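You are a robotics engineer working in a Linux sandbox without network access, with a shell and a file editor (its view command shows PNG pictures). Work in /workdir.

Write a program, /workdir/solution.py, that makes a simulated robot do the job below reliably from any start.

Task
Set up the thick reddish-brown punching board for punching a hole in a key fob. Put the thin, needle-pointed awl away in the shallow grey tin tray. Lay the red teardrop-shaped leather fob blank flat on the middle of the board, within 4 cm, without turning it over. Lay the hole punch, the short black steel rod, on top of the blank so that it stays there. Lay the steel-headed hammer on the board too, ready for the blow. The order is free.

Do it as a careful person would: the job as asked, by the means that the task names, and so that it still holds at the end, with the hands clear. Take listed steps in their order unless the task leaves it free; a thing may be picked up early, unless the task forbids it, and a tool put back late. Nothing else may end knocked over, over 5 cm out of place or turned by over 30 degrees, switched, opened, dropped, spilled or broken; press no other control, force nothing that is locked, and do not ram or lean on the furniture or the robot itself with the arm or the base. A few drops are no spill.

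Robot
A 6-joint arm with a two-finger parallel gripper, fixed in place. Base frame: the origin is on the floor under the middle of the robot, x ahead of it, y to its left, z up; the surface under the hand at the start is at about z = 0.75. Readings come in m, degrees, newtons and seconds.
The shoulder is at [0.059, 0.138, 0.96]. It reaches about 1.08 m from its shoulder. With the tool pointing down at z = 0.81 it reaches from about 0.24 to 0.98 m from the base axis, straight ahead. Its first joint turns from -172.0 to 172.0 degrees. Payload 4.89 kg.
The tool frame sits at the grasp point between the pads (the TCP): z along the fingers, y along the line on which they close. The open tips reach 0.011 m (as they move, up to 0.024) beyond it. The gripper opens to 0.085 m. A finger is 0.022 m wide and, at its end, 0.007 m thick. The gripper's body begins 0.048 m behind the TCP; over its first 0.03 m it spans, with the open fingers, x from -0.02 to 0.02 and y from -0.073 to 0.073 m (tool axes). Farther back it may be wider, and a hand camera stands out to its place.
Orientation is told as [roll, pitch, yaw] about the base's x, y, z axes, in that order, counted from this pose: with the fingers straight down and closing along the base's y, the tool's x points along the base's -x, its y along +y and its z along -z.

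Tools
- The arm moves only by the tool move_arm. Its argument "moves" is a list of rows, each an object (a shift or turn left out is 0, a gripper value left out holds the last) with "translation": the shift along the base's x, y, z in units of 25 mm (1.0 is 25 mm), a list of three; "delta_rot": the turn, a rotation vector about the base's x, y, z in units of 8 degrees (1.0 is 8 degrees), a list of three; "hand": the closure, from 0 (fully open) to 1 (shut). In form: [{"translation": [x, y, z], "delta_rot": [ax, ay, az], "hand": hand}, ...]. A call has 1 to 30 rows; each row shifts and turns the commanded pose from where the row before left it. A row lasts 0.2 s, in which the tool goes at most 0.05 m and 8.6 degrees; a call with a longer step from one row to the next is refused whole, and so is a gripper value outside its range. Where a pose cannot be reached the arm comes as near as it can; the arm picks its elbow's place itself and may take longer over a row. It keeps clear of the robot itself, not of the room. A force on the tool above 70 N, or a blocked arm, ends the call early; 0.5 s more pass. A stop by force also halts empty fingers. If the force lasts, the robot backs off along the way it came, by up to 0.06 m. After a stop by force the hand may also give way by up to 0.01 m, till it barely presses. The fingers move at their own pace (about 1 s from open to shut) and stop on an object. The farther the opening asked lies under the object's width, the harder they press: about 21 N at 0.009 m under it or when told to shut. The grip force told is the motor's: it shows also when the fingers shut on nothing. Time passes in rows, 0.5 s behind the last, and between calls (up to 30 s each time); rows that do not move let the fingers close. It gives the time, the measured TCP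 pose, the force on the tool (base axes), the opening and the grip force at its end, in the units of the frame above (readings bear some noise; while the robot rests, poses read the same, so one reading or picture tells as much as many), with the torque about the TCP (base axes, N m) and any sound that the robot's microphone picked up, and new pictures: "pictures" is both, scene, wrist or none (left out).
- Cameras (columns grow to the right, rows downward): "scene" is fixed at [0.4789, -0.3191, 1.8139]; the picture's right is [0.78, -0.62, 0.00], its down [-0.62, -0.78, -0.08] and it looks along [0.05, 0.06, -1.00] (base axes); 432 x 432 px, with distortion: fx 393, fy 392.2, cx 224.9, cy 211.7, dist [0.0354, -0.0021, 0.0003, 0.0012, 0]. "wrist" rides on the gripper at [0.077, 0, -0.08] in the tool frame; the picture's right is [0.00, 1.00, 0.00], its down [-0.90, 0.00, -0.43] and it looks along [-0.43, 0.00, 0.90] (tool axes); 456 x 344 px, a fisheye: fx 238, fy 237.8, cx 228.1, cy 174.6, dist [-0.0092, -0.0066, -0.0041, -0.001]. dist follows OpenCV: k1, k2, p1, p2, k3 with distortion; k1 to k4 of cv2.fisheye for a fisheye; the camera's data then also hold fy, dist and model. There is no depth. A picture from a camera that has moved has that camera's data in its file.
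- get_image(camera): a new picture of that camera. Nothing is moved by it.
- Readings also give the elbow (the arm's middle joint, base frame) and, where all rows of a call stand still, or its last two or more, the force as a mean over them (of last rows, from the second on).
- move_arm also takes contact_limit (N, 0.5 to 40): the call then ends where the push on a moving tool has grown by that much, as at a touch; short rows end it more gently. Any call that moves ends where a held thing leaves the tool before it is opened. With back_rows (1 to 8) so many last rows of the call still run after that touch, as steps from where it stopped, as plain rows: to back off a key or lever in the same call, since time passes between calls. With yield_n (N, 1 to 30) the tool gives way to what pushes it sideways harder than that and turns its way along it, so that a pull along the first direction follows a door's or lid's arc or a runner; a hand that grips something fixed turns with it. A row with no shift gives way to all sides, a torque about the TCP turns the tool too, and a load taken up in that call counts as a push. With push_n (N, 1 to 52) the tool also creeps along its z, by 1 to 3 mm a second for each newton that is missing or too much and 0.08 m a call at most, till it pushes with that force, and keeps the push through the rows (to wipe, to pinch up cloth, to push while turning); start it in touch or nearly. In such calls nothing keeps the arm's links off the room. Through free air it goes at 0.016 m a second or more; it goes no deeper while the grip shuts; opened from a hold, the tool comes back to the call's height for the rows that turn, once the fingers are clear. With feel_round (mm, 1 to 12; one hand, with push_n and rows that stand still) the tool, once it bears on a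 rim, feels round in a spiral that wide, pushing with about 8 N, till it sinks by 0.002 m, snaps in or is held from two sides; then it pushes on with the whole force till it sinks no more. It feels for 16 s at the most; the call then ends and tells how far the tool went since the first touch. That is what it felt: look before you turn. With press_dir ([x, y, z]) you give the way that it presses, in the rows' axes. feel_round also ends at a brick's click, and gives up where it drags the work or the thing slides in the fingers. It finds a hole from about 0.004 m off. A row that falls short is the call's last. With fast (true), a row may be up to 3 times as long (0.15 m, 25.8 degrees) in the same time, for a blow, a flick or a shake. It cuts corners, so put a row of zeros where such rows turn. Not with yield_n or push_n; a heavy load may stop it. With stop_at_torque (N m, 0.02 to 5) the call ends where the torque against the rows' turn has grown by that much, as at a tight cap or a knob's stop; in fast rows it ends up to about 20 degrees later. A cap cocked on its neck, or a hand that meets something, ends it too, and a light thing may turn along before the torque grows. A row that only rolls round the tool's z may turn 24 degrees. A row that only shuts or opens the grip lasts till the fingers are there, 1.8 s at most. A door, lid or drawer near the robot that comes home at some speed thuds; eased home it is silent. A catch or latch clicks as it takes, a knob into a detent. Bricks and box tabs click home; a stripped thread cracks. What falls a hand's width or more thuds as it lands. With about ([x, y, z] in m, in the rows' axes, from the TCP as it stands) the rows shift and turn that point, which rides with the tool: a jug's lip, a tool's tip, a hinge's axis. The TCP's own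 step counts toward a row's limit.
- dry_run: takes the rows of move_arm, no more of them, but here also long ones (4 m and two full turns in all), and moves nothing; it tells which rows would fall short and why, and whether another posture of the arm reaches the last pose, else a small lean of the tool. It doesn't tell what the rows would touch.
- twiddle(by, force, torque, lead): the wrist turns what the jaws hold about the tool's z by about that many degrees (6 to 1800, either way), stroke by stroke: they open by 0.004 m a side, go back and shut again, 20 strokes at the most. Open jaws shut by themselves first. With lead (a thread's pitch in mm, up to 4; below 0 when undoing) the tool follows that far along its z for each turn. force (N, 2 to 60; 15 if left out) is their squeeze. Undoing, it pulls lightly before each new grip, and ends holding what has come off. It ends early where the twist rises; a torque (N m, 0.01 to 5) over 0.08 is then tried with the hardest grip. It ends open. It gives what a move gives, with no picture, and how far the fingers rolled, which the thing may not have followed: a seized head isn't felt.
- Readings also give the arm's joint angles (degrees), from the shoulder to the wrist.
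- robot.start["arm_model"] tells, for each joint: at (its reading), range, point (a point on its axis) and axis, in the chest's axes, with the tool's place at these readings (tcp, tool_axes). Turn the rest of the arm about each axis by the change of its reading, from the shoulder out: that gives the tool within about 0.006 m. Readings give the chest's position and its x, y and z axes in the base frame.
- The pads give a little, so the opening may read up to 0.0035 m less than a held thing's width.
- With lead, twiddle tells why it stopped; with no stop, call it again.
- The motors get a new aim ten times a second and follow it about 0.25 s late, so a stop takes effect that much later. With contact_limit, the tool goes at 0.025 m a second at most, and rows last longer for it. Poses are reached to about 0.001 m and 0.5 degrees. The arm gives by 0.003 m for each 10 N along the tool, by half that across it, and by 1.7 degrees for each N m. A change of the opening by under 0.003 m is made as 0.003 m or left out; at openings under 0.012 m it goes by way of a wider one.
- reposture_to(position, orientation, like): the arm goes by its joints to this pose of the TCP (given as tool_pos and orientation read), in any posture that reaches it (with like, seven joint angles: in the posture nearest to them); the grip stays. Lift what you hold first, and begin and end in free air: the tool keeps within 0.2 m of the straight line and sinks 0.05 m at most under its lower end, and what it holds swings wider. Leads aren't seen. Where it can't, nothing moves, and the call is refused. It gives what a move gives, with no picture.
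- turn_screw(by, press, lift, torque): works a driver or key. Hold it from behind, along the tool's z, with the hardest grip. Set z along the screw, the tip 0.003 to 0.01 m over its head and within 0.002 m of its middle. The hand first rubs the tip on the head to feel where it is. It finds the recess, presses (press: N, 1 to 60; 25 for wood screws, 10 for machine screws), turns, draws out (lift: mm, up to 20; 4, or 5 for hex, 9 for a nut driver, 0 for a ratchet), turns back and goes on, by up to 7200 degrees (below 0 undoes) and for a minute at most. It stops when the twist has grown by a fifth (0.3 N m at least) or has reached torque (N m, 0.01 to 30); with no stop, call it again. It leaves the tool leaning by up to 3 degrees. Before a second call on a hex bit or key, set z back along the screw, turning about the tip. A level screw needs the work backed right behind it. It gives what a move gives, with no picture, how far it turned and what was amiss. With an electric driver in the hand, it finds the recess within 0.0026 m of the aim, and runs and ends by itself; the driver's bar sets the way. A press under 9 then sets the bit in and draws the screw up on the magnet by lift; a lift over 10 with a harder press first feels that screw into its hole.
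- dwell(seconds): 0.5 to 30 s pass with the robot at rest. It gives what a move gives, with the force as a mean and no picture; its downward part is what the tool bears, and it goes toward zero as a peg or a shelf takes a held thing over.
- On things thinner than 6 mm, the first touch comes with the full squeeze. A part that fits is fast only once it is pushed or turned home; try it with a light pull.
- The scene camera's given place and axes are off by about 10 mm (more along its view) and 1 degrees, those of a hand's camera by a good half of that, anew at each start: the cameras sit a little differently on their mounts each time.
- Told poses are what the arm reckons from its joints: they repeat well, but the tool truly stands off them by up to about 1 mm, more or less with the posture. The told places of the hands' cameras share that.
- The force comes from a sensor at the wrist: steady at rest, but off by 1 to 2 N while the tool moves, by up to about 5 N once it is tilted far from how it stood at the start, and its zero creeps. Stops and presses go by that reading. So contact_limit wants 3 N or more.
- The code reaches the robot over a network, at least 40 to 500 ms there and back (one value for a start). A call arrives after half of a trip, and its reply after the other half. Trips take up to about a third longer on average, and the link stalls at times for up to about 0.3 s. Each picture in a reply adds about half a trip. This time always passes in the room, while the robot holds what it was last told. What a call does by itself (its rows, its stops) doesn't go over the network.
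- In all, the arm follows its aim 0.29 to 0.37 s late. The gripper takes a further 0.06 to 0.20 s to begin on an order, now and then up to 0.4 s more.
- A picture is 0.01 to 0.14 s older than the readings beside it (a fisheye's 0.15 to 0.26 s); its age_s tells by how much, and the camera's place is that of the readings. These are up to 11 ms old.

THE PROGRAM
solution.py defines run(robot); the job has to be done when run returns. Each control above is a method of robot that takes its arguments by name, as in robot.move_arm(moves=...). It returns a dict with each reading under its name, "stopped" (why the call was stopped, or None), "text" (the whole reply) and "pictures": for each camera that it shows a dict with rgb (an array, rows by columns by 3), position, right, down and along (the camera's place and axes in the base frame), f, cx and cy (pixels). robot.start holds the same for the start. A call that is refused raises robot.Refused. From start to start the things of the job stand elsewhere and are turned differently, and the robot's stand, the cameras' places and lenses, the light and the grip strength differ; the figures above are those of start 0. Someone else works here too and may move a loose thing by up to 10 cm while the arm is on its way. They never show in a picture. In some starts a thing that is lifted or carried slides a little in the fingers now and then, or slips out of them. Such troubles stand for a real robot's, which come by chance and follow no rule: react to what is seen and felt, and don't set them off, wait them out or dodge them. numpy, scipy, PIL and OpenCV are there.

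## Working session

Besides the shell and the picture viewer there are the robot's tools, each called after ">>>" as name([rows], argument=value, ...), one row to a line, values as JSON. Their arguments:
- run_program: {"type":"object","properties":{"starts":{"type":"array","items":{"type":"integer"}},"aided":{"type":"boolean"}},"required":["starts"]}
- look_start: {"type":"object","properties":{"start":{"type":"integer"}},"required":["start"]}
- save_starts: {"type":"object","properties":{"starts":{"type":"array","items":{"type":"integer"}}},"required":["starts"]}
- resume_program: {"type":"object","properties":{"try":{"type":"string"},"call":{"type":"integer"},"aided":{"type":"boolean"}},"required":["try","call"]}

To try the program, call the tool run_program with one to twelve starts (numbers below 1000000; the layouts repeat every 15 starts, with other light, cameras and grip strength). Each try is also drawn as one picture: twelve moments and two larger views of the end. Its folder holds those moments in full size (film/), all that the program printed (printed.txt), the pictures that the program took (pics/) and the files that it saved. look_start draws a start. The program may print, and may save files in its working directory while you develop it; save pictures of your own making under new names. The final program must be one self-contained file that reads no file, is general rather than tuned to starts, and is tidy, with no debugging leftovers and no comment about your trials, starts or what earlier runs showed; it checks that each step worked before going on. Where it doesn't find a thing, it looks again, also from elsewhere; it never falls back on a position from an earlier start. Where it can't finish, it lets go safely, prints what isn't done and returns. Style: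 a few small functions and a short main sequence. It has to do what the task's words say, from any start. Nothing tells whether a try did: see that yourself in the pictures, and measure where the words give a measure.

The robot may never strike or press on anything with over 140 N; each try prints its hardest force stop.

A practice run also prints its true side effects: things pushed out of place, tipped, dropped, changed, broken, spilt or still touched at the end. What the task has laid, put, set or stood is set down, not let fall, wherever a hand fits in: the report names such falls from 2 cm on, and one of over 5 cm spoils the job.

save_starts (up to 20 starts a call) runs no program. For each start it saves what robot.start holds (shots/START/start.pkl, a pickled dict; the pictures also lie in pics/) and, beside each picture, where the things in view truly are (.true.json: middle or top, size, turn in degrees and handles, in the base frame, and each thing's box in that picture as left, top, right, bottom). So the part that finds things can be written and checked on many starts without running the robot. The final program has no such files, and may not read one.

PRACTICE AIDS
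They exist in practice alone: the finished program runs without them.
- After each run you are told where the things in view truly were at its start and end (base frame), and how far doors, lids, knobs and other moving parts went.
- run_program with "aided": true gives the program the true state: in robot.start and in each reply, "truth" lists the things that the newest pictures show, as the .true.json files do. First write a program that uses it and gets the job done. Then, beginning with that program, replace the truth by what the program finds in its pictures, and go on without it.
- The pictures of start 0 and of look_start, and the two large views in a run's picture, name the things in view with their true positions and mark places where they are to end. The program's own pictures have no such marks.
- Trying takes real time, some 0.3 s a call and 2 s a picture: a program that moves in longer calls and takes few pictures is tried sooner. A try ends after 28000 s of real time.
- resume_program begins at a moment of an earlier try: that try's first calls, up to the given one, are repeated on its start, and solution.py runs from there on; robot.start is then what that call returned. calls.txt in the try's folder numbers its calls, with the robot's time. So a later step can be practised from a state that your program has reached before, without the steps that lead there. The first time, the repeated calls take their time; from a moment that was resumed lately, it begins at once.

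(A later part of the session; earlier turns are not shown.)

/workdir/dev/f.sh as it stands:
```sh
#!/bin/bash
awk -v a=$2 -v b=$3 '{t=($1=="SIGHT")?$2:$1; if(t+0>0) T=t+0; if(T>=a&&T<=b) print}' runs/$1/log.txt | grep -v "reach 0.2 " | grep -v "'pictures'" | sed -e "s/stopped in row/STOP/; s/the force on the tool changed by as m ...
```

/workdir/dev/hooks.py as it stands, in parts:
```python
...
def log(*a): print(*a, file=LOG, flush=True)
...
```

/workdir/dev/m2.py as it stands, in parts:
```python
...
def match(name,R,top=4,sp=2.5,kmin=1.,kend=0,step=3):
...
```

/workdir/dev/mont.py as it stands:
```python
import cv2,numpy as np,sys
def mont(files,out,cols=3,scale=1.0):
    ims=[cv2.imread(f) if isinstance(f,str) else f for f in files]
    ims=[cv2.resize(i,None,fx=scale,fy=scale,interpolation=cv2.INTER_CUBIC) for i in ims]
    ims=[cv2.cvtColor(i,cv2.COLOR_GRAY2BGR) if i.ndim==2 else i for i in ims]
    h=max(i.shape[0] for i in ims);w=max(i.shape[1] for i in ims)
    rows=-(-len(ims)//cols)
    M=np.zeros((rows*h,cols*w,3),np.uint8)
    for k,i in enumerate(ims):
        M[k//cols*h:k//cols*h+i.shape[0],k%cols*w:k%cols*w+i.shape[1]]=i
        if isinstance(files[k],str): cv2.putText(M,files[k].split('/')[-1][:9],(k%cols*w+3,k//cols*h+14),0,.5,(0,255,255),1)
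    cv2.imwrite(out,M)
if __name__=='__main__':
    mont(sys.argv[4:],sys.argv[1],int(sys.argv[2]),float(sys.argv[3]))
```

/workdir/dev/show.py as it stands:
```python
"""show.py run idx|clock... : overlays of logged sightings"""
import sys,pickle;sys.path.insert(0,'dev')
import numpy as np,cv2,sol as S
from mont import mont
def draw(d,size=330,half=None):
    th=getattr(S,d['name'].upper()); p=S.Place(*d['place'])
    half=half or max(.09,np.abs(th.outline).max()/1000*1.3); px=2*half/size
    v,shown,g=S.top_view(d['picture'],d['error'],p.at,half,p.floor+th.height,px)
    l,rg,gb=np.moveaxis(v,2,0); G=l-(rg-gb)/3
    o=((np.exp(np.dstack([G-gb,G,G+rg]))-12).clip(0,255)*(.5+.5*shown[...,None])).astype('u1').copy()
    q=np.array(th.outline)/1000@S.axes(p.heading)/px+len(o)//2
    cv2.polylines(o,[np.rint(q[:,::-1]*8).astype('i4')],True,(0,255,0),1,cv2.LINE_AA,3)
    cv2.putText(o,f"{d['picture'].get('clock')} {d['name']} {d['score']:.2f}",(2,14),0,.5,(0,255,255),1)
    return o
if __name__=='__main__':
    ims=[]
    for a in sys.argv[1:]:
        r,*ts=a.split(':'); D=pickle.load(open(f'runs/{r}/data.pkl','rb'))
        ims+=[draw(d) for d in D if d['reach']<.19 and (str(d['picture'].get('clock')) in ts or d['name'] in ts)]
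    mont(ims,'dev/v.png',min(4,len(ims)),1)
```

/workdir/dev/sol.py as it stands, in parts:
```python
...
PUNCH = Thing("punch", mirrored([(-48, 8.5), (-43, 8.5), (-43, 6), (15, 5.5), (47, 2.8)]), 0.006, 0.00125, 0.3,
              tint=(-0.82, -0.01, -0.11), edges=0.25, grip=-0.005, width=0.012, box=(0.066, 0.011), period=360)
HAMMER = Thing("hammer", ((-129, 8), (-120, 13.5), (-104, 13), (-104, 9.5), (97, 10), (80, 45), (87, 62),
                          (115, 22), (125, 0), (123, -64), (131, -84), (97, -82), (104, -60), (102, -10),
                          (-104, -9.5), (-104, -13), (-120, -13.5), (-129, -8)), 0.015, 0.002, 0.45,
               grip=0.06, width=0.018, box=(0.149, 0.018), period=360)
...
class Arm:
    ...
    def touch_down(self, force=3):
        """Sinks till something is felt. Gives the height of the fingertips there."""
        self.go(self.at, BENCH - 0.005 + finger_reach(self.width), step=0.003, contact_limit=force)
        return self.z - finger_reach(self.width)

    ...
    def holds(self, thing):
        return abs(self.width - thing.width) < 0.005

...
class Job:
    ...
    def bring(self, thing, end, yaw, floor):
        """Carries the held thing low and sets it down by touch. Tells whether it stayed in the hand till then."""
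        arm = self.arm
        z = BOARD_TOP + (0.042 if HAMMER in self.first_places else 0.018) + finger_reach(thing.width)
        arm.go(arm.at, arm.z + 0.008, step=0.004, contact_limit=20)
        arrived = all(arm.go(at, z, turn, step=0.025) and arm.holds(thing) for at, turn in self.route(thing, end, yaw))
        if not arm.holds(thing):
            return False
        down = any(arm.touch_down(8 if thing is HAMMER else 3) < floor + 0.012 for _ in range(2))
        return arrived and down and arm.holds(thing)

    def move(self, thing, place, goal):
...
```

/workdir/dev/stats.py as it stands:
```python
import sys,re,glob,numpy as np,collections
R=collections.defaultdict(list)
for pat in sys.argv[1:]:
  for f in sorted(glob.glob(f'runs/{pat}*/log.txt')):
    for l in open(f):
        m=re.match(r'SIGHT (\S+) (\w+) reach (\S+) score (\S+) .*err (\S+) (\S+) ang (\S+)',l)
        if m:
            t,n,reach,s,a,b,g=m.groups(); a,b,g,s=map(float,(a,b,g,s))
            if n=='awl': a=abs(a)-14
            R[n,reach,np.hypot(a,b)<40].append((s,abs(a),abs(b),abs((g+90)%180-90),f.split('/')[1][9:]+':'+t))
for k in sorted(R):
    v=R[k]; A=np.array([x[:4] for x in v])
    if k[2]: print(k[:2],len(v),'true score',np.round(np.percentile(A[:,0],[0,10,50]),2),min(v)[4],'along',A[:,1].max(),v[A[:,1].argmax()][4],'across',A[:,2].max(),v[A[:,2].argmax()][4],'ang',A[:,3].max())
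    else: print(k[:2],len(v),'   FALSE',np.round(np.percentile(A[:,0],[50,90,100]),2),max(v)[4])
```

>>> run_program(starts=[62,68,77,83,61,70], aided=true)

```text
start 62: the program ran to its end; ended at 433 s after 171 calls; force stops 0; side effects: none; picture: runs/017_start62/film.png
truly, at the start (base frame, m): scratch awl middle [0.96, -0.169, 0.778], turned -83.0 degrees; tin tray top [0.493, -0.352, 0.75], turned -90.0 degrees; key fob blank middle [0.636, -0.458, 0.752], turned 117.0 degrees; punching board middle [0.924, -0.189, 0.767], turned -90.0 degrees; hole punch middle [0.553, -0.152, 0.756], turned -90.0 degrees; cobbler hammer middle [0.485, -0.717, 0.765], turned -100.0 degrees; tin tray middle [0.493, -0.352, 0.757], turned -90.0 degrees
truly, at the end (base frame, m): scratch awl middle [0.483, -0.366, 0.754], turned -55.0 degrees; tin tray top [0.497, -0.358, 0.75], turned -90.0 degrees; key fob blank middle [0.935, -0.191, 0.777], turned 90.0 degrees; punching board middle [0.924, -0.189, 0.767], turned -90.0 degrees; hole punch middle [0.936, -0.18, 0.785], turned -3.0 degrees; cobbler hammer middle [0.883, -0.191, 0.791], turned -88.0 degrees; strap end middle [0.727, 0.143, 0.801], turned to -2.1 degrees (shut -70.0, open 70.0); tin tray middle [0.497, -0.358, 0.757], turned -90.0 degrees; zip slider middle [0.766, 0.159, 0.833], slid to 0.0 (shut 0.0, open 0.119); pouch mouth middle [0.827, 0.107, 0.807], turned to -0.0 degrees (shut 0.0, open 26.0); wrist strap middle [0.722, 0.143, 0.737]; wax lump middle [0.825, -0.301, 0.78], turned -90.0 degrees; leather pouch middle [0.821, 0.112, 0.791], turned -7.0 degrees; steel plate middle [0.858, -0.24, 0.754], turned -90.0 degrees
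truly, parts that move: pouch mouth turns from 0 (shut) to 26 (open) degrees: -0 at the start, -0 to -0 on the way, -0 at the end; strap end turns from -70 (shut) to 70 (open) degrees: -1.5 at the start, -2.1 to 0 on the way, -2.1 at the end; pouch mouth turns from 0 (shut) to 26 (open) degrees: -0 at the start, -0 to -0 on the way, -0 at the end; zip slider slides from 0 (shut) to 122 (open) mm: 0 at the start, 0 to 0 on the way, 0 at the end; strap end turns from -70 (shut) to 70 (open) degrees: -1.5 at the start, -1.6 to -1.5 on the way, -1.6 at the end; pouch mouth turns from 0 (shut) to 26 (open) degrees: -0 at the start, -0 to -0 on the way, -0 at the end; strap end turns from -70 (shut) to 70 (open) degrees: -0.9 at the start, -0.9 to -0.9 on the way, -0.9 at the end; zip slider slides from 0 (shut) to 109 (open) mm: -0 at the start, -0 to -0 on the way, -0 at the end
Done: all four things are in their places.
survey bring:awl@112 bring:awl@154

start 68: the program ran to its end; ended at 297 s after 151 calls; force stops 0; side effects: none; picture: runs/017_start68/film.png
truly, at the start (base frame, m): scratch awl middle [0.96, -0.168, 0.778], turned -83.0 degrees; tin tray top [0.499, -0.374, 0.75], turned 94.0 degrees; key fob blank middle [0.586, -0.235, 0.752], turned -22.0 degrees; punching board middle [0.924, -0.189, 0.767], turned -90.0 degrees; hole punch middle [0.553, -0.152, 0.756], turned -90.0 degrees; cobbler hammer middle [0.453, -0.597, 0.765], turned -90.0 degrees; tin tray middle [0.499, -0.374, 0.757], turned 94.0 degrees
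truly, at the end (base frame, m): scratch awl middle [0.491, -0.382, 0.754], turned -51.0 degrees; tin tray top [0.499, -0.374, 0.75], turned 94.0 degrees; key fob blank middle [0.931, -0.187, 0.777], turned -92.0 degrees; punching board middle [0.924, -0.189, 0.767], turned -90.0 degrees; hole punch middle [0.926, -0.194, 0.785], turned -10.0 degrees; cobbler hammer middle [0.88, -0.189, 0.791], turned -88.0 degrees; strap end middle [0.727, 0.143, 0.801], turned to -2.2 degrees (shut -70.0, open 70.0); zip slider middle [0.766, 0.159, 0.833], slid to 0.0 (shut 0.0, open 0.119); tin tray middle [0.499, -0.374, 0.757], turned 94.0 degrees; pouch mouth middle [0.827, 0.107, 0.807], turned to -0.0 degrees (shut 0.0, open 26.0); wrist strap middle [0.723, 0.143, 0.737]; wax lump middle [0.825, -0.301, 0.78], turned -90.0 degrees; leather pouch middle [0.821, 0.112, 0.791], turned -7.0 degrees; steel plate middle [0.858, -0.24, 0.754], turned -90.0 degrees
truly, parts that move: pouch mouth turns from 0 (shut) to 26 (open) degrees: -0 at the start, -0 to -0 on the way, -0 at the end; pouch mouth turns from 0 (shut) to 26 (open) degrees: -0 at the start, -0 to -0 on the way, -0 at the end; strap end turns from -70 (shut) to 70 (open) degrees: -1.5 at the start, -2.2 to 0 on the way, -2.2 at the end; zip slider slides from 0 (shut) to 122 (open) mm: 0 at the start, 0 to 0 on the way, 0 at the end; strap end turns from -70 (shut) to 70 (open) degrees: -1.5 at the start, -1.5 to -1.5 on the way, -1.5 at the end; pouch mouth turns from 0 (shut) to 26 (open) degrees: -0 at the start, -0 to -0 on the way, -0 at the end; strap end turns from -70 (shut) to 70 (open) degrees: -0.9 at the start, -0.9 to -0.9 on the way, -0.9 at the end; zip slider slides from 0 (shut) to 109 (open) mm: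 -0 at the start, -0 to -0 on the way, -0 at the end
Done: all four things are in their places.
survey bring:punch@179

start 77: the program ran to its end; ended at 374 s after 181 calls; force stops 0; side effects: none; picture: runs/017_start77/film.png
truly, at the start (base frame, m): scratch awl middle [0.96, -0.168, 0.778], turned -83.0 degrees; tin tray top [0.493, -0.352, 0.75], turned -90.0 degrees; key fob blank middle [0.636, -0.458, 0.752], turned 117.0 degrees; punching board middle [0.924, -0.189, 0.767], turned -90.0 degrees; hole punch middle [0.553, -0.152, 0.756], turned -90.0 degrees; cobbler hammer middle [0.485, -0.717, 0.765], turned -100.0 degrees; tin tray middle [0.493, -0.352, 0.757], turned -90.0 degrees; strap end middle [0.727, 0.143, 0.801], turned to -2.0 degrees (shut -70.0, open 70.0); wax lump middle [0.825, -0.301, 0.78], turned -90.0 degrees; pouch mouth middle [0.827, 0.107, 0.807], turned to -0.0 degrees (shut 0.0, open 26.0); wrist strap middle [0.722, 0.143, 0.737]; steel plate middle [0.858, -0.24, 0.754], turned -90.0 degrees
truly, at the end (base frame, m): scratch awl middle [0.478, -0.364, 0.754], turned -55.0 degrees; tin tray top [0.493, -0.352, 0.75], turned -90.0 degrees; key fob blank middle [0.931, -0.191, 0.777], turned 91.0 degrees; punching board middle [0.924, -0.189, 0.767], turned -90.0 degrees; hole punch middle [0.931, -0.181, 0.785], turned 1.0 degrees; cobbler hammer middle [0.88, -0.193, 0.791], turned -88.0 degrees; strap end middle [0.727, 0.143, 0.801], turned to -2.2 degrees (shut -70.0, open 70.0); tin tray middle [0.493, -0.352, 0.757], turned -90.0 degrees; pouch mouth middle [0.826, 0.107, 0.807], turned to -0.0 degrees (shut 0.0, open 26.0); wrist strap middle [0.723, 0.143, 0.737]; wax lump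 middle [0.825, -0.301, 0.78], turned -90.0 degrees; leather pouch middle [0.821, 0.112, 0.791], turned -7.0 degrees; steel plate middle [0.858, -0.24, 0.754], turned -90.0 degrees
truly, parts that move: strap end turns from -70 (shut) to 70 (open) degrees: -2 at the start, -2.2 to 0 on the way, -2.2 at the end; pouch mouth turns from 0 (shut) to 26 (open) degrees: -0 at the start, -0 to -0 on the way, -0 at the end; pouch mouth turns from 0 (shut) to 26 (open) degrees: -0 at the start, -0 to -0 on the way, -0 at the end; pouch mouth turns from 0 (shut) to 26 (open) degrees: -0 at the start, -0 to -0 on the way, -0 at the end; zip slider slides from 0 (shut) to 122 (open) mm: 0 at the start, 0 to 0 on the way, 0 at the end; strap end turns from -70 (shut) to 70 (open) degrees: -1.5 at the start, -1.7 to -1.5 on the way, -1.7 at the end; zip slider slides from 0 (shut) to 109 (open) mm: -0 at the start, -0 to -0 on the way, -0 at the end; pouch mouth turns from 0 (shut) to 26 (open) degrees: -0 at the start, -0 to -0 on the way, -0 at the end
Done: all four things are in their places.
survey bring:awl@81 bring:awl@114 bring:hammer@296

start 83: the program ran to its end; ended at 285 s after 133 calls; force stops 0; side effects: none; picture: runs/017_start83/film.png
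truly, at the start (base frame, m): scratch awl middle [0.96, -0.168, 0.778], turned -83.0 degrees; tin tray top [0.499, -0.374, 0.75], turned 94.0 degrees; key fob blank middle [0.586, -0.235, 0.752], turned -22.0 degrees; punching board middle [0.924, -0.189, 0.767], turned -90.0 degrees; hole punch middle [0.553, -0.152, 0.756], turned -90.0 degrees; cobbler hammer middle [0.453, -0.597, 0.765], turned -90.0 degrees; tin tray middle [0.499, -0.374, 0.757], turned 94.0 degrees
truly, at the end (base frame, m): scratch awl middle [0.488, -0.382, 0.754], turned -51.0 degrees; tin tray top [0.499, -0.374, 0.75], turned 94.0 degrees; key fob blank middle [0.931, -0.189, 0.777], turned -91.0 degrees; punching board middle [0.924, -0.189, 0.767], turned -90.0 degrees; hole punch middle [0.932, -0.199, 0.785], turned 177.0 degrees; cobbler hammer middle [0.88, -0.191, 0.791], turned -88.0 degrees; strap end middle [0.727, 0.143, 0.801], turned to -2.1 degrees (shut -70.0, open 70.0); zip slider middle [0.766, 0.159, 0.833], slid to 0.0 (shut 0.0, open 0.119); tin tray middle [0.499, -0.374, 0.757], turned 94.0 degrees; pouch mouth middle [0.827, 0.107, 0.807], turned to -0.0 degrees (shut 0.0, open 26.0); wrist strap middle [0.722, 0.143, 0.737]; wax lump middle [0.825, -0.301, 0.78], turned -90.0 degrees; leather pouch middle [0.821, 0.112, 0.791], turned -7.0 degrees; steel plate middle [0.858, -0.24, 0.754], turned -90.0 degrees
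truly, parts that move: pouch mouth turns from 0 (shut) to 26 (open) degrees: -0 at the start, -0 to -0 on the way, -0 at the end; pouch mouth turns from 0 (shut) to 26 (open) degrees: -0 at the start, -0 to -0 on the way, -0 at the end; strap end turns from -70 (shut) to 70 (open) degrees: -1.5 at the start, -2.1 to 0 on the way, -2.1 at the end; zip slider slides from 0 (shut) to 122 (open) mm: 0 at the start, 0 to 0 on the way, 0 at the end; strap end turns from -70 (shut) to 70 (open) degrees: -1.5 at the start, -1.5 to -1.5 on the way, -1.5 at the end; pouch mouth turns from 0 (shut) to 26 (open) degrees: -0 at the start, -0 to -0 on the way, -0 at the end; strap end turns from -70 (shut) to 70 (open) degrees: -0.9 at the start, -0.9 to -0.9 on the way, -0.9 at the end; zip slider slides from 0 (shut) to 109 (open) mm: -0 at the start, -0 to -0 on the way, -0 at the end
Done: all four things are in their places.
survey

start 61: the program ran to its end; ended at 372 s after 166 calls; force stops 0; side effects: none; picture: runs/017_start61/film.png
truly, at the start (base frame, m): scratch awl middle [0.91, -0.118, 0.778], turned -83.0 degrees; tin tray top [0.56, -0.43, 0.75], turned -90.0 degrees; key fob blank middle [0.424, -0.263, 0.752], turned -97.0 degrees; punching board middle [0.874, -0.139, 0.767], turned -90.0 degrees; hole punch middle [0.503, -0.102, 0.756], turned -90.0 degrees; cobbler hammer middle [0.403, -0.547, 0.765], turned -90.0 degrees; zip slider middle [0.716, 0.209, 0.833], slid to 0.0 (shut 0.0, open 0.119); strap end middle [0.677, 0.193, 0.801], turned to -2.0 degrees (shut -70.0, open 70.0); pouch mouth middle [0.777, 0.157, 0.807], turned to -0.0 degrees (shut 0.0, open 26.0); strap end middle [0.684, 0.345, 0.82], turned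 to -2.5 degrees (shut -70.0, open 70.0); wrist strap middle [0.672, 0.193, 0.737]; leather pouch middle [0.771, 0.162, 0.791], turned -7.0 degrees; pouch mouth middle [0.801, 0.319, 0.844], turned to -0.0 degrees (shut 0.0, open 26.0); wrist strap middle [0.852, 0.163, 0.814]; leather pouch middle [0.796, 0.317, 0.825], turned -1.0 degrees; wrist strap middle [0.68, 0.345, 0.757]
truly, at the end (base frame, m): scratch awl middle [0.552, -0.436, 0.754], turned -53.0 degrees; tin tray top [0.562, -0.434, 0.75], turned -90.0 degrees; key fob blank middle [0.881, -0.143, 0.777], turned -91.0 degrees; punching board middle [0.874, -0.139, 0.767], turned -90.0 degrees; hole punch middle [0.88, -0.157, 0.785], turned 179.0 degrees; cobbler hammer middle [0.83, -0.141, 0.791], turned -88.0 degrees; wax lump middle [0.775, -0.251, 0.78], turned -90.0 degrees; strap end middle [0.677, 0.193, 0.801], turned to -2.1 degrees (shut -70.0, open 70.0); steel plate middle [0.808, -0.19, 0.754], turned -90.0 degrees; zip slider middle [0.716, 0.209, 0.833], slid to 0.0 (shut 0.0, open 0.119); pouch mouth middle [0.777, 0.157, 0.807], turned to -0.0 degrees (shut 0.0, open 26.0); leather pouch middle [0.771, 0.162, 0.791], turned -7.0 degrees; wrist strap middle [0.672, 0.193, 0.737]; tin tray middle [0.562, -0.434, 0.757], turned -90.0 degrees; pouch mouth middle [0.879, 0.113, 0.803], turned to -0.0 degrees (shut 0.0, open 26.0); wrist strap middle [0.852, 0.163, 0.814]
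truly, parts that move: zip slider slides from 0 (shut) to 119 (open) mm: 0 at the start, 0 to 0 on the way, 0 at the end; strap end turns from -70 (shut) to 70 (open) degrees: -2 at the start, -2 to -2 on the way, -2 at the end; pouch mouth turns from 0 (shut) to 26 (open) degrees: -0 at the start, -0 to -0 on the way, -0 at the end; strap end turns from -70 (shut) to 70 (open) degrees: -2.5 at the start, -2.5 to -2.5 on the way, -2.5 at the end; pouch mouth turns from 0 (shut) to 26 (open) degrees: -0 at the start, -0 to -0 on the way, -0 at the end; pouch mouth turns from 0 (shut) to 26 (open) degrees: -0 at the start, -0 to -0 on the way, -0 at the end; strap end turns from -70 (shut) to 70 (open) degrees: -1.5 at the start, -2.1 to 0 on the way, -2.1 at the end; pouch mouth turns from 0 (shut) to 26 (open) degrees: -0 at the start, -0 to -0 on the way, -0 at the end
Done: all four things are in their places.
survey bring:awl@96 bring:awl@127

start 70: the program ran to its end; ended at 388 s after 185 calls; force stops 0; side effects: none; picture: runs/017_start70/film.png
truly, at the start (base frame, m): scratch awl middle [0.91, -0.168, 0.778], turned -83.0 degrees; tin tray top [0.56, -0.48, 0.75], turned -90.0 degrees; key fob blank middle [0.392, -0.175, 0.752], turned -175.0 degrees; punching board middle [0.874, -0.189, 0.767], turned -90.0 degrees; hole punch middle [0.503, -0.152, 0.756], turned -90.0 degrees; cobbler hammer middle [0.403, -0.597, 0.765], turned -90.0 degrees; strap end middle [0.677, 0.143, 0.801], turned to -2.0 degrees (shut -70.0, open 70.0); pouch mouth middle [0.777, 0.107, 0.807], turned to -0.0 degrees (shut 0.0, open 26.0); leather pouch middle [0.771, 0.112, 0.791], turned -7.0 degrees; wrist strap middle [0.672, 0.143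, 0.737]; wrist strap middle [0.852, 0.113, 0.814]; strap end middle [0.684, 0.295, 0.82], turned to -2.5 degrees (shut -70.0, open 70.0); pouch mouth middle [0.879, 0.063, 0.803], turned to -0.0 degrees (shut 0.0, open 26.0); strapless pouch middle [0.878, 0.064, 0.786], turned 31.0 degrees; pouch mouth middle [0.801, 0.269, 0.844], turned to -0.0 degrees (shut 0.0, open 26.0); pouch mouth middle [0.842, 0.188, 0.797], turned to -0.2 degrees (shut 0.0, open 26.0)
truly, at the end (base frame, m): scratch awl middle [0.549, -0.491, 0.754], turned -55.0 degrees; tin tray top [0.563, -0.484, 0.75], turned -90.0 degrees; key fob blank middle [0.883, -0.191, 0.777], turned 89.0 degrees; punching board middle [0.874, -0.189, 0.767], turned -90.0 degrees; hole punch middle [0.884, -0.177, 0.785], turned -1.0 degrees; cobbler hammer middle [0.832, -0.192, 0.791], turned -88.0 degrees; strap end middle [0.677, 0.143, 0.801], turned to -2.1 degrees (shut -70.0, open 70.0); zip slider middle [0.716, 0.159, 0.833], slid to 0.0 (shut 0.0, open 0.119); pouch mouth middle [0.777, 0.107, 0.807], turned to -0.0 degrees (shut 0.0, open 26.0); wax lump middle [0.775, -0.301, 0.78], turned -90.0 degrees; leather pouch middle [0.771, 0.112, 0.791], turned -7.0 degrees; wrist strap middle [0.672, 0.143, 0.737]; steel plate middle [0.808, -0.24, 0.754], turned -90.0 degrees; wrist strap middle [0.852, 0.113, 0.814]; pouch mouth middle [0.879, 0.063, 0.803], turned to -0.0 degrees (shut 0.0, open 26.0); strapless pouch middle [0.878, 0.064, 0.786], turned 31.0 degrees
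truly, parts that move: strap end turns from -70 (shut) to 70 (open) degrees: -2 at the start, -2 to -2 on the way, -2 at the end; pouch mouth turns from 0 (shut) to 26 (open) degrees: -0 at the start, -0 to -0 on the way, -0 at the end; strap end turns from -70 (shut) to 70 (open) degrees: -2.5 at the start, -2.5 to -2.5 on the way, -2.5 at the end; pouch mouth turns from 0 (shut) to 26 (open) degrees: -0 at the start, -0 to -0 on the way, -0 at the end; pouch mouth turns from 0 (shut) to 26 (open) degrees: -0 at the start, -0 to -0 on the way, -0 at the end; pouch mouth turns from 0 (shut) to 26 (open) degrees: -0.2 at the start, -0.2 to -0.2 on the way, -0.2 at the end; strap end turns from -70 (shut) to 70 (open) degrees: -1.5 at the start, -1.6 to -1.5 on the way, -1.6 at the end; pouch mouth turns from 0 (shut) to 26 (open) degrees: -0 at the start, -0 to -0 on the way, -0 at the end
Done: all four things are in their places.
survey bring:awl@96 bring:blank@180 bring:punch@254
```

```bash
cd /workdir && python dev/stats.py 017 | grep -v FALSE; python - <<'EOF'
import re,glob,numpy as np,collections
tot=collections.Counter(); fails=collections.Counter()
for f in sorted(glob.glob('runs/01[347]*/log.txt')):
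    L=open(f).read().split('\n'); out=[]
    for i,l in enumerate(L):
        if l.startswith('>> bring'):
            n=l.split()[-1]; j=i+1
            while not L[j].startswith('<< bring'): j+=1
            rows=[re.match(r'\s+(\S+) (\d+) .*?\[(\S+), (\S+), (\S+)\] \[.*w (\S+)',x) for x in L[i+1:j]]
            rows=[tuple(map(float,m.groups())) for m in rows if m]
            P=np.array([r[2:5] for r in rows]); d=np.linalg.norm(np.diff(P,axis=0),axis=1).sum()
            tot[n]+=1
            if L[j].endswith('False'):
                fails[n]+=1; out.append(f"{n}(t{rows[-1][0]-rows[0][0]:.0f} d{d:.2f} w{rows[0][5]*1000:.1f}>{rows[-1][5]*1000:.1f})")
            else: out.append(n[0]+'+')
    print(f.split('/')[1],' '.join(out))
print(tot,fails)
EOF
```

```text
('awl', '0.14') 39 true score [0.31 0.39 0.51] 68:65.3 along 4.0 77:65.1 across 1.9 61:69.3 ang 2.0
('awl', '0.2') 7 true score [0.18 0.27 0.44] 61:34.5 along 26.0 61:34.5 across 4.4 61:34.5 ang 5.0
('blank', '0.14') 46 true score [0.66 0.69 0.81] 83:201.7 along 4.0 83:274.0 across 2.2 61:237.6 ang 5.0
('blank', '0.2') 9 true score [0.41 0.6  0.81] 61:45.7 along 6.0 61:45.7 across 4.4 61:45.7 ang 3.0
('board', '0.12') 31 true score [0.35 0.38 0.53] 77:359.1 along 6.0 62:10.1 across 13.0 77:8.7 ang 2.0
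('board', '0.7') 5 true score [0.37 0.42 0.52] 77:2.8 along 26.0 70:2.2 across 23.0 68:1.9 ang 4.0
('hammer', '0.14') 26 true score [0.61 0.62 0.78] 83:257.1 along 9.0 77:347.2 across 2.1 62:396.0 ang 2.0
('hammer', '0.2') 10 true score [0.74 0.75 0.78] 83:42.6 along 5.0 61:45.7 across 3.1 61:49.7 ang 2.0
('punch', '0.14') 28 true score [0.37 0.38 0.48] 83:276.6 along 17.0 61:287.8 across 2.6 83:276.6 ang 32.0
('punch', '0.2') 14 true score [0.3  0.32 0.42] 62:39.6 along 9.0 83:31.9 across 3.3 70:36.6 ang 4.0
('tray', '0.14') 25 true score [0.81 0.83 0.9 ] 83:53.0 along 5.0 77:53.0 across 4.0 77:53.0 ang 2.0
('tray', '0.2') 10 true score [0.77 0.82 0.89] 77:39.3 along 5.0 77:39.3 across 3.9 68:40.9 ang 2.0Traceback (most recent call last):
  File "<stdin>", line 10, in <module>
ValueError: could not convert string to float: '13:'
```

```bash
cd /workdir && cat > dev/slips.py <<'EOF'
import re,glob,sys,numpy as np,collections
tot=collections.Counter(); fails=collections.Counter()
for f in sorted(glob.glob(f'runs/{sys.argv[1]}*/log.txt')):
    L=open(f).read().split('\n'); out=[]
    for i,l in enumerate(L):
        if l.startswith('>> bring'):
            n=l.split()[-1]; j=i+1
            while not L[j].startswith('<< bring'): j+=1
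            rows=[re.match(r'\s+(\S+) (\d+) .*?\[(\S+), (\S+), (\S+)\] \[.*?\] w (\S+)',x) for x in L[i+1:j]]
            rows=[tuple(map(float,m.groups())) for m in rows if m]
            P=np.array([r[2:5] for r in rows]); d=np.linalg.norm(np.diff(P,axis=0),axis=1).sum()
            tot[n]+=1
            if L[j].endswith('False'):
                fails[n]+=1; out.append(f"{n}(t{rows[-1][0]-rows[0][0]:.0f} d{d:.2f} w{rows[0][5]*1000:.1f}>{rows[-1][5]*1000:.1f})")
            else: out.append(n[0]+'+')
    print(f.split('/')[1],' '.join(out))
print(tot,fails)
EOF
python dev/slips.py '01[347]'; python dev/show.py 017_start83:276.6:274.0 017_start61:287.8 017_start68:65.3; dev/f.sh 017_start62 100 190 | grep -vE "SIGHT.*tray" | grep -E "SIGHT|STOP|<<|cl20|thud" | cut -c1-130
```

```text
013_start16 awl(t9 d0.59 w6.0>0.0) a+ blank(t12 d0.54 w43.6>32.4) b+ p+ h+
013_start19 awl(t8 d0.61 w6.1>0.0) a+ blank(t10 d0.52 w43.7>32.3) b+ p+ h+
013_start21 a+ b+ p+ h+
013_start23 awl(t12 d0.62 w6.1>0.0) a+ b+ p+ h+
013_start25 a+ b+ p+ h+
013_start27 a+ b+ p+ h+
013_start29 a+ b+ p+ h+
013_start41 a+ b+ p+ h+
014_start30 a+ b+ p+ h+
014_start32 a+ b+ p+ h+
014_start33 a+ b+ p+ h+
014_start35 a+ b+ p+ h+
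014_start37 a+ b+ p+ h+
014_start39 a+ b+ punch(t5 d0.30 w10.9>0.0) p+ hammer(t1 d0.06 w16.8>5.9) h+
014_start43 a+ b+ p+ h+
014_start49 a+ b+ p+ h+
017_start61 awl(t9 d0.59 w6.1>0.0) awl(t1 d0.03 w6.1>0.0) a+ b+ p+ h+
017_start62 awl(t15 d0.59 w5.2>0.0) awl(t8 d0.10 w6.0>0.0) a+ b+ p+ h+
017_start68 a+ b+ punch(t5 d0.32 w11.2>0.0) p+ h+
017_start70 awl(t13 d0.63 w6.1>0.0) a+ blank(t9 d0.50 w43.6>32.4) b+ punch(t1 d0.03 w11.2>0.0) p+ h+
017_start77 awl(t1 d0.01 w6.0>0.0) awl(t4 d0.13 w6.0>0.0) a+ b+ p+ hammer(t1 d0.06 w16.8>6.8) h+
017_start83 a+ b+ p+ h+
Counter({'awl': 32, 'blank': 25, 'punch': 25, 'hammer': 24}) Counter({'awl': 10, 'blank': 3, 'punch': 3, 'hammer': 2})
    108.9 17 cl3 [0.4946, -0.3537, 0.7991] [0.2, 0.1, 34.8] F [0.0, -0.3, -0.1] w 0.0 STOP 7: the held thing left the tool; the co
    112.2 11 cl3 [0.4944, -0.3541, 0.7747] [0.2, 0.1, 34.8] F [-0.5, -0.8, 0.1] w 0.0 STOP 11: 
<< bring False
SIGHT 125.7 awl reach 0.14 score 0.65 ([0.499, -0.371], 30.0, 0.75) err -14 0.2 ang -180 z 0.754
SIGHT 130.1 awl reach 0.14 score 0.75 ([0.5, -0.37], 30.0, 0.75) err -16 -0.1 ang -180 z 0.754
    141.2 29 cl3 [0.5006, -0.37, 0.7749] [0.0, 0.0, 30.0] F [-0.2, -0.4, 0.7] w 0.02 STOP 29: 
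<< take True
    146.2 3 cl20 [0.5002, -0.3706, 0.7826] [0.0, 0.0, 30.0] F [-0.5, -0.1, -0.6] w 0.006  
    151.9 17 cl3 [0.4941, -0.3535, 0.7901] [0.0, 0.0, 35.1] F [-0.3, -0.2, -0.1] w 0.0 STOP 10: the held thing left the tool; the 
    154.5 8 cl3 [0.4945, -0.354, 0.7747] [0.0, 0.0, 35.1] F [0.0, -0.2, 0.4] w 0.0 STOP 8: 
<< bring False
SIGHT 168.3 awl reach 0.14 score 0.69 ([0.48, -0.334], 36.0, 0.75) err -15 0.9 ang -1 z 0.754
SIGHT 172.9 awl reach 0.14 score 0.75 ([0.48, -0.334], 36.0, 0.75) err -15 0.9 ang -1 z 0.754
    184.5 30 cl3 [0.4797, -0.3337, 0.7749] [0.0, -0.1, 36.2] F [-0.6, -0.5, 0.9] w 0.02 STOP 30: 
<< take True
    189.3 3 cl20 [0.4795, -0.3335, 0.7824] [-0.2, 0.2, 35.9] F [0.1, 0.2, -0.8] w 0.006  
```

View /workdir/dev/v.png

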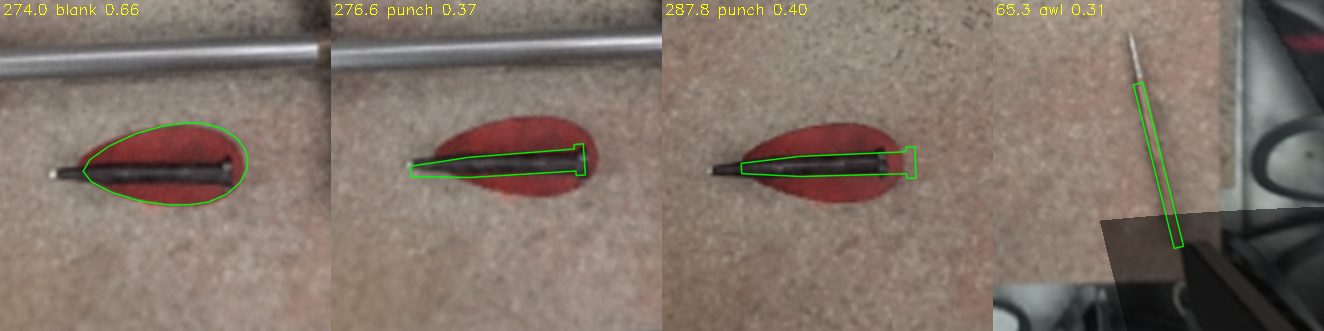

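```bash
cd /workdir && python - <<'EOF'
s=open('dev/sol.py').read()
def rep(a,b):
    global s
    assert s.count(a)==1,(s.count(a),a)
    s=s.replace(a,b)
rep("""        if not arm.holds(thing):
            return False
        down = any(arm.touch_down(8 if thing is HAMMER else 3) < floor + 0.012 for _ in range(2))
        return arrived and down and arm.holds(thing)
""","""        for _ in range(2):
            if arm.holds(thing) and arm.touch_down(8 if thing is HAMMER else 3) < floor + 0.012:
                return arrived and arm.holds(thing)
        return False
""")
rep("box=(0.066, 0.011)","box=(0.07, 0.011)")
open('dev/sol.py','w').write(s)
EOF
sed -n '228,560p' dev/sol.py
```

```text
# ---------------------------------------------------------------- moving

def finger_reach(width):
    """How far the fingertips stand out beyond the TCP at an opening."""
    return np.interp(width, [0.017, 0.034, 0.042, 0.059, 0.085], [0.0239, 0.0228, 0.0217, 0.0186, 0.0104])


def lean_for(point):
    """The least outward lean of the tool, as a rotation vector, with which the arm reaches a point."""
    out = point[:2] - [0.06, 0]
    radius = np.sqrt(max(out @ out - 0.136 ** 2, 0))
    for lean in np.arange(0, 40, 0.5):
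        cos, sin = unit(lean)
        if np.hypot(radius - 0.1 * cos - 0.242 * sin, point[2] - 0.96 + 0.242 * cos - 0.1 * sin) < 0.8:
            break
    return lean * np.append(unit(bearing(out) - bearing((radius, 0.136)) - 90), 0)


class Arm:
    """Straight moves with the fingers down. Each move tells whether it ran to its end."""

    def __init__(self, robot):
        self.robot, self.closure = robot, 0.0
        self.note(robot.start)

    def note(self, reading):
        self.reading, self.width = reading, reading["gripper_width"]
        self.at, self.z = np.array(reading["tool_pos"][:2]), reading["tool_pos"][2]
        wound = reading["joint angles"][0] - reading["joint angles"][-1]
        self.yaw = wound + wrap(reading["orientation"][2] - wound)

    def send(self, rows, **options):
        for first in range(0, len(rows), 30):
            moves = [dict(row, hand=self.closure) for row in rows[first:first + 30]]
            self.note(self.robot.move_arm(moves=moves, **options))
            if self.reading["stopped"]:
                return False
        return True

    def go(self, at, z, yaw=None, step=0.04, **options):
        def turn(share):
            return (Rotation.from_rotvec(lean + share * leaning, degrees=True)
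                    * Rotation.from_euler("z", self.yaw + share * turning, degrees=True))

        shift, turning = np.append(at - self.at, z - self.z), 0 if yaw is None else yaw - self.yaw
        lean = Rotation.from_euler("xyz", self.reading["orientation"], degrees=True)
        lean = (lean * Rotation.from_euler("z", -self.yaw, degrees=True)).as_rotvec(degrees=True)
        leaning = lean_for(np.append(at, z)) - lean
        count = int(max(np.linalg.norm(shift) / step, (abs(turning) + np.linalg.norm(leaning)) / 7)) + 1
        turns = [(turn((i + 1) / count) * turn(i / count).inv()).as_rotvec(degrees=True) for i in range(count)]
        return self.send([{"translation": list(shift / count / 0.025), "delta_rot": list(t / 8)} for t in turns],
                         **options)

    def touch_down(self, force=3):
        """Sinks till something is felt. Gives the height of the fingertips there."""
        self.go(self.at, BENCH - 0.005 + finger_reach(self.width), step=0.003, contact_limit=force)
        return self.z - finger_reach(self.width)

    def grip(self, width):
        if self.closure != 1 - width / FULLY_OPEN:
            self.closure = 1 - width / FULLY_OPEN
            self.send([{}])

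    def holds(self, thing):
        return abs(self.width - thing.width) < 0.005

    def withdraw(self):
        """Lets go, rises clear and opens wide."""
        self.grip(min(self.width + 0.012, FULLY_OPEN))
        self.go(self.at, max(self.z, HOVER), step=0.02)
        self.grip(FULLY_OPEN)

    def picture(self, at, z, yaw, camera="wrist"):
        """Takes a picture from the height z, standing back from a spot that the tool has to lean toward."""
        roll, pitch, _ = np.radians(lean_for(np.append(at, z)))
        self.go(at + (z - BOARD_TOP) * np.array([pitch, -roll]), z, yaw)
        self.send([{}] * 2, pictures=camera)
        return self.reading["pictures"][camera]


def wrist_yaws(thing, place, goal, yaw_now):
    """The tool's yaws for taking a thing and for laying it that keep the wrist farthest from its stops."""
    def strain(yaws):
        wound = np.subtract(yaws, [bearing(place.at) - 12, bearing(goal.at) - 12])
        return abs(wound).max() + 0.05 * abs(yaws[0] - yaw_now)

    return min(((place.heading + a, goal.heading + b) for a, b in product(range(-720, 541, 180), repeat=2)
                if (a - b) % thing.period == 0), key=strain)


# ---------------------------------------------------------------- the job

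class Job:
    def __init__(self, robot):
        self.arm, self.eyes = Arm(robot), Eyes()
        self.overview = []
        self.places = {}
        self.first_places = {}
        self.dropped = set()
        self.misses = Counter()

    def above(self, board):
        return self.arm.picture(board.at, BOARD_TOP + 0.25, 0)

    def find_board(self):
        """Finds the board, and on it the wrist camera's colours and mounting error."""
        arm, eyes = self.arm, self.eyes
        for stand in (arm.at, (0.4, -0.4), (0.4, 0.3)):
            scene = arm.picture(stand, max(arm.z, BENCH + 0.25), 0, "scene")
            eyes.note_colour(scene, scene["position"][:2], 0.6)
            eyes.board_colour += BOARD_TINT
            _, guess = eyes.sight(BOARD, scene, np.array([0.65, 0]), 0.7)
            picture = self.above(guess)
            eyes.note_colour(picture, guess.at, 0.06)
            board = eyes.board_in(picture, guess.at)
            if board:
                pictures = [arm.picture(board.at + (0, yaw / 4000), BOARD_TOP + 0.16, yaw) for yaw in (80, -80, 0)]
                eyes.error = mount_error(pictures, board.at)
                eyes.note_colour(pictures[-1], board.at, 0.08)
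                eyes.board = eyes.board_in(self.above(board), board.at) or board
                return
        raise Unfinished("the board is not to be seen")

    def check_board(self):
        known = self.eyes.board
        seen = self.eyes.board_in(self.above(known), known.at)
        if seen and np.linalg.norm(seen.at - known.at) > 0.02:
            self.eyes.board = seen

    def survey(self, ahead):
        stands = [beside(self.eyes.board, 0, left).at for left in (0.02, 0.2)]
        stands += [np.array([ahead, y]) for y in (0.05, -0.2, -0.45, -0.7)]
        self.overview = [(at, self.arm.picture(at, BENCH + 0.27, 0)) for at in stands]

    def guesses(self, thing):
        """Where to look: where it was last, then the likeliest spots in the overview and in new ones."""
        if thing in self.places:
            yield self.places[thing]
        for ahead in (None, 0.5, 0.58):
            if ahead:
                self.survey(ahead)
            sightings = [self.eyes.sight(thing, picture, at, 0.2) for at, picture in self.overview]
            for score, place in sorted(sightings, key=lambda sighting: -sighting[0])[:3]:
                if score > 0.7 * thing.sure:
                    yield place

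    def look(self, thing, at, z, yaw):
        score, place = self.eyes.sight(thing, self.arm.picture(at, z, yaw), at, 0.14)
        if score > thing.sure:
            self.places[thing] = place
            return place
        return None

    def find(self, thing):
        for guess in self.guesses(thing):
            for yaw in (0, -90):
                place = self.look(thing, guess.at, guess.floor + 0.19, yaw)
                if place:
                    return place
        raise Unfinished(f"the {thing.name} is not to be seen")

    def line_up(self, thing, place, goal):
        """Brings the open hand close over a thing. Gives where it lies as seen from there, or None."""
        for _ in range(4):
            yaw, _ = wrist_yaws(thing, place, goal, self.arm.yaw)
            seen = self.look(thing, beside(place, thing.grip, 0).at, HOVER, yaw)
            if seen is None or np.linalg.norm(seen.at - place.at) < 0.025:
                return seen
            place = seen
        return None

    def by_tray(self, at):
        return TRAY in self.places and (abs(offset(at, self.places[TRAY])) < (0.14, 0.12)).all()

    def take(self, thing, at, yaw):
        """Feels for the surface with a fingertip on either side of a thing and shuts there. For a thin
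        thing the tips stay in touch, or they would climb over it, but not on the tray's rim."""
        arm = self.arm
        arm.grip(thing.width + max(0.014, 2 * thing.height))
        arm.go(at, HOVER, yaw)
        surface = arm.touch_down()
        on_rim = self.by_tray(at) and surface > BENCH + 0.004
        arm.go(at, surface + finger_reach(thing.width) + (0.001 if thing.height > 0.005 or on_rim else -0.0007))
        arm.grip(max(thing.width - 0.012, 0))
        return arm.holds(thing)

    def shove(self, thing, place):
        """Pushes a thing toward open ground with the shut fingertips."""
        arm, board = self.arm, self.eyes.board
        target = board if self.eyes.on_board(place.at, -0.02) else beside(board, 0, 0.35)
        way = bearing(target.at - place.at)
        behind = 0.016 + (np.array(thing.outline) @ unit(place.heading - way + 180) / 1000).max()
        arm.grip(0)
        arm.go(place.at - behind * unit(way), HOVER, wrap(way + 30, 180) - 30)
        arm.touch_down()
        arm.go(arm.at + 0.06 * unit(way), arm.z, step=0.003, push_n=2)
        arm.withdraw()

    def loosen(self, thing):
        """Searches afresh for a thing that the fingers keep missing and, if it can, shifts it."""
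        self.misses[thing] += 1
        self.overview = []
        del self.places[thing]
        place = self.find(thing)
        if thing is not HAMMER and not self.by_tray(place.at):
            self.shove(thing, place)

    def route(self, thing, end, yaw):
        """Stops on the way. The board is entered and left clear of its corners, small things lengthwise."""
        board, start = self.eyes.board, self.arm.at
        lane, crossing = 0.1, yaw
        if thing is not HAMMER:
            midway = (self.arm.yaw + yaw) / 2
            lane, crossing = 0, midway + wrap(board.heading + 90 - midway, 180)
        inside, outside = [(beside(board, lane, left).at, crossing) for left in (0.05, 0.22)]
        far = [offset(at, board)[1] > 0.2 or abs(offset(at, board)[0]) > 0.2 for at in (start, end)]
        if far[0] != far[1]:
            gate = [outside, inside] if far[0] else [inside, outside]
        else:
            gate = [inside] if thing is HAMMER else []
        return [(start, None)] + gate + [(end, yaw)]

    def bring(self, thing, end, yaw, floor):
        """Carries the held thing low and sets it down by touch. Tells whether it stayed in the hand till then."""
        arm = self.arm
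        z = BOARD_TOP + (0.042 if HAMMER in self.first_places else 0.018) + finger_reach(thing.width)
        arm.go(arm.at, arm.z + 0.008, step=0.004, contact_limit=20)
        arrived = all(arm.go(at, z, turn, step=0.025) and arm.holds(thing) for at, turn in self.route(thing, end, yaw))
        for _ in range(2):
            if arm.holds(thing) and arm.touch_down(8 if thing is HAMMER else 3) < floor + 0.012:
                return arrived and arm.holds(thing)
        return False

    def move(self, thing, place, goal):
        """One try at taking a thing to a goal. After misses it is taken at other spots along it."""
        arm = self.arm
        along = thing.grip + (0, 0, 0.015, -0.015, 0)[self.misses[thing] % 5] * (thing is not BLANK)
        self.misses[thing] += 1
        place = self.line_up(thing, place, goal)
        if place is None:
            return
        taking, laying = wrist_yaws(thing, place, goal, arm.yaw)
        if self.take(thing, beside(place, along, 0).at, taking):
            self.misses[thing] = 0
            self.first_places.setdefault(thing, place)
            self.dropped.add(thing)
            if self.bring(thing, goal.at + along * unit(place.heading + laying - taking), laying, goal.floor):
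                self.dropped.remove(thing)
            self.places[thing] = place._replace(at=arm.at - along * unit(place.heading + arm.yaw - taking))
        arm.withdraw()

    def goal(self, thing):
        if thing is AWL:
            return beside(self.find(TRAY), 0, 0, turn=35)
        if thing is BLANK:
            self.check_board()
            return beside(self.eyes.board, 0, -0.008)
        if thing is PUNCH:
            return beside(self.find(BLANK), 0.01, 0, rise=BLANK.height)
        return beside(self.eyes.board, -0.005, 0.053, turn=2)

    def settled(self, thing, place, goal):
        """Whether a thing lies in its place, set down by the hand. An awl that the fingers
        cannot get at any more may lie anywhere inside the tray."""
        if thing is AWL and self.misses[AWL]:
            return lies_within(AWL, place, self.places[TRAY], TRAY.box)
        return thing not in self.dropped and lies_within(thing, place, goal, thing.box)

    def lay(self, thing):
        """Works at a thing till it is seen in its place. Tells whether it needed that."""
        for attempt in range(TRIES):
            goal, place = self.goal(thing), self.find(thing)
            if self.settled(thing, place, goal):
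                return attempt > 0
            if thing is BLANK and PUNCH in self.first_places and self.eyes.on_board(self.find(PUNCH).at):
                self.move(PUNCH, self.places[PUNCH], self.first_places[PUNCH])
            elif self.misses[thing] % 5 == 4:
                self.loosen(thing)
            else:
                self.move(thing, place, goal)
        raise Unfinished(f"the {thing.name} could not be laid in its place")

    def lay_all(self):
        """Goes through the steps till a whole round finds nothing to move. Gives what is left undone."""
        for _ in range(4):
            moved, undone = False, []
            for thing in (AWL, BLANK, PUNCH, HAMMER):
                try:
                    moved |= self.lay(thing)
                except Unfinished as reason:
                    undone.append(f"{thing.name}: {reason}")
            if not moved:
                return undone
        return undone + ["the things did not stay in their places"]

    def stand_back(self):
        if self.arm.reading["grip_force"] > 5 and self.arm.width > 0.002:
            self.arm.touch_down()
        self.arm.withdraw()
        self.arm.go(self.arm.at, BENCH + 0.25)
        self.arm.go((0.55, -0.1), BENCH + 0.27, 0)


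def run(robot):
    job = Job(robot)
    try:
        job.find_board()
        undone = job.lay_all()
    except (Unfinished, robot.Refused) as reason:
        undone = [f"the set-up as a whole: {reason}"]
    job.stand_back()
    print("Not done: " + "; ".join(undone) if undone else "Done: all four things are in their places.")
```

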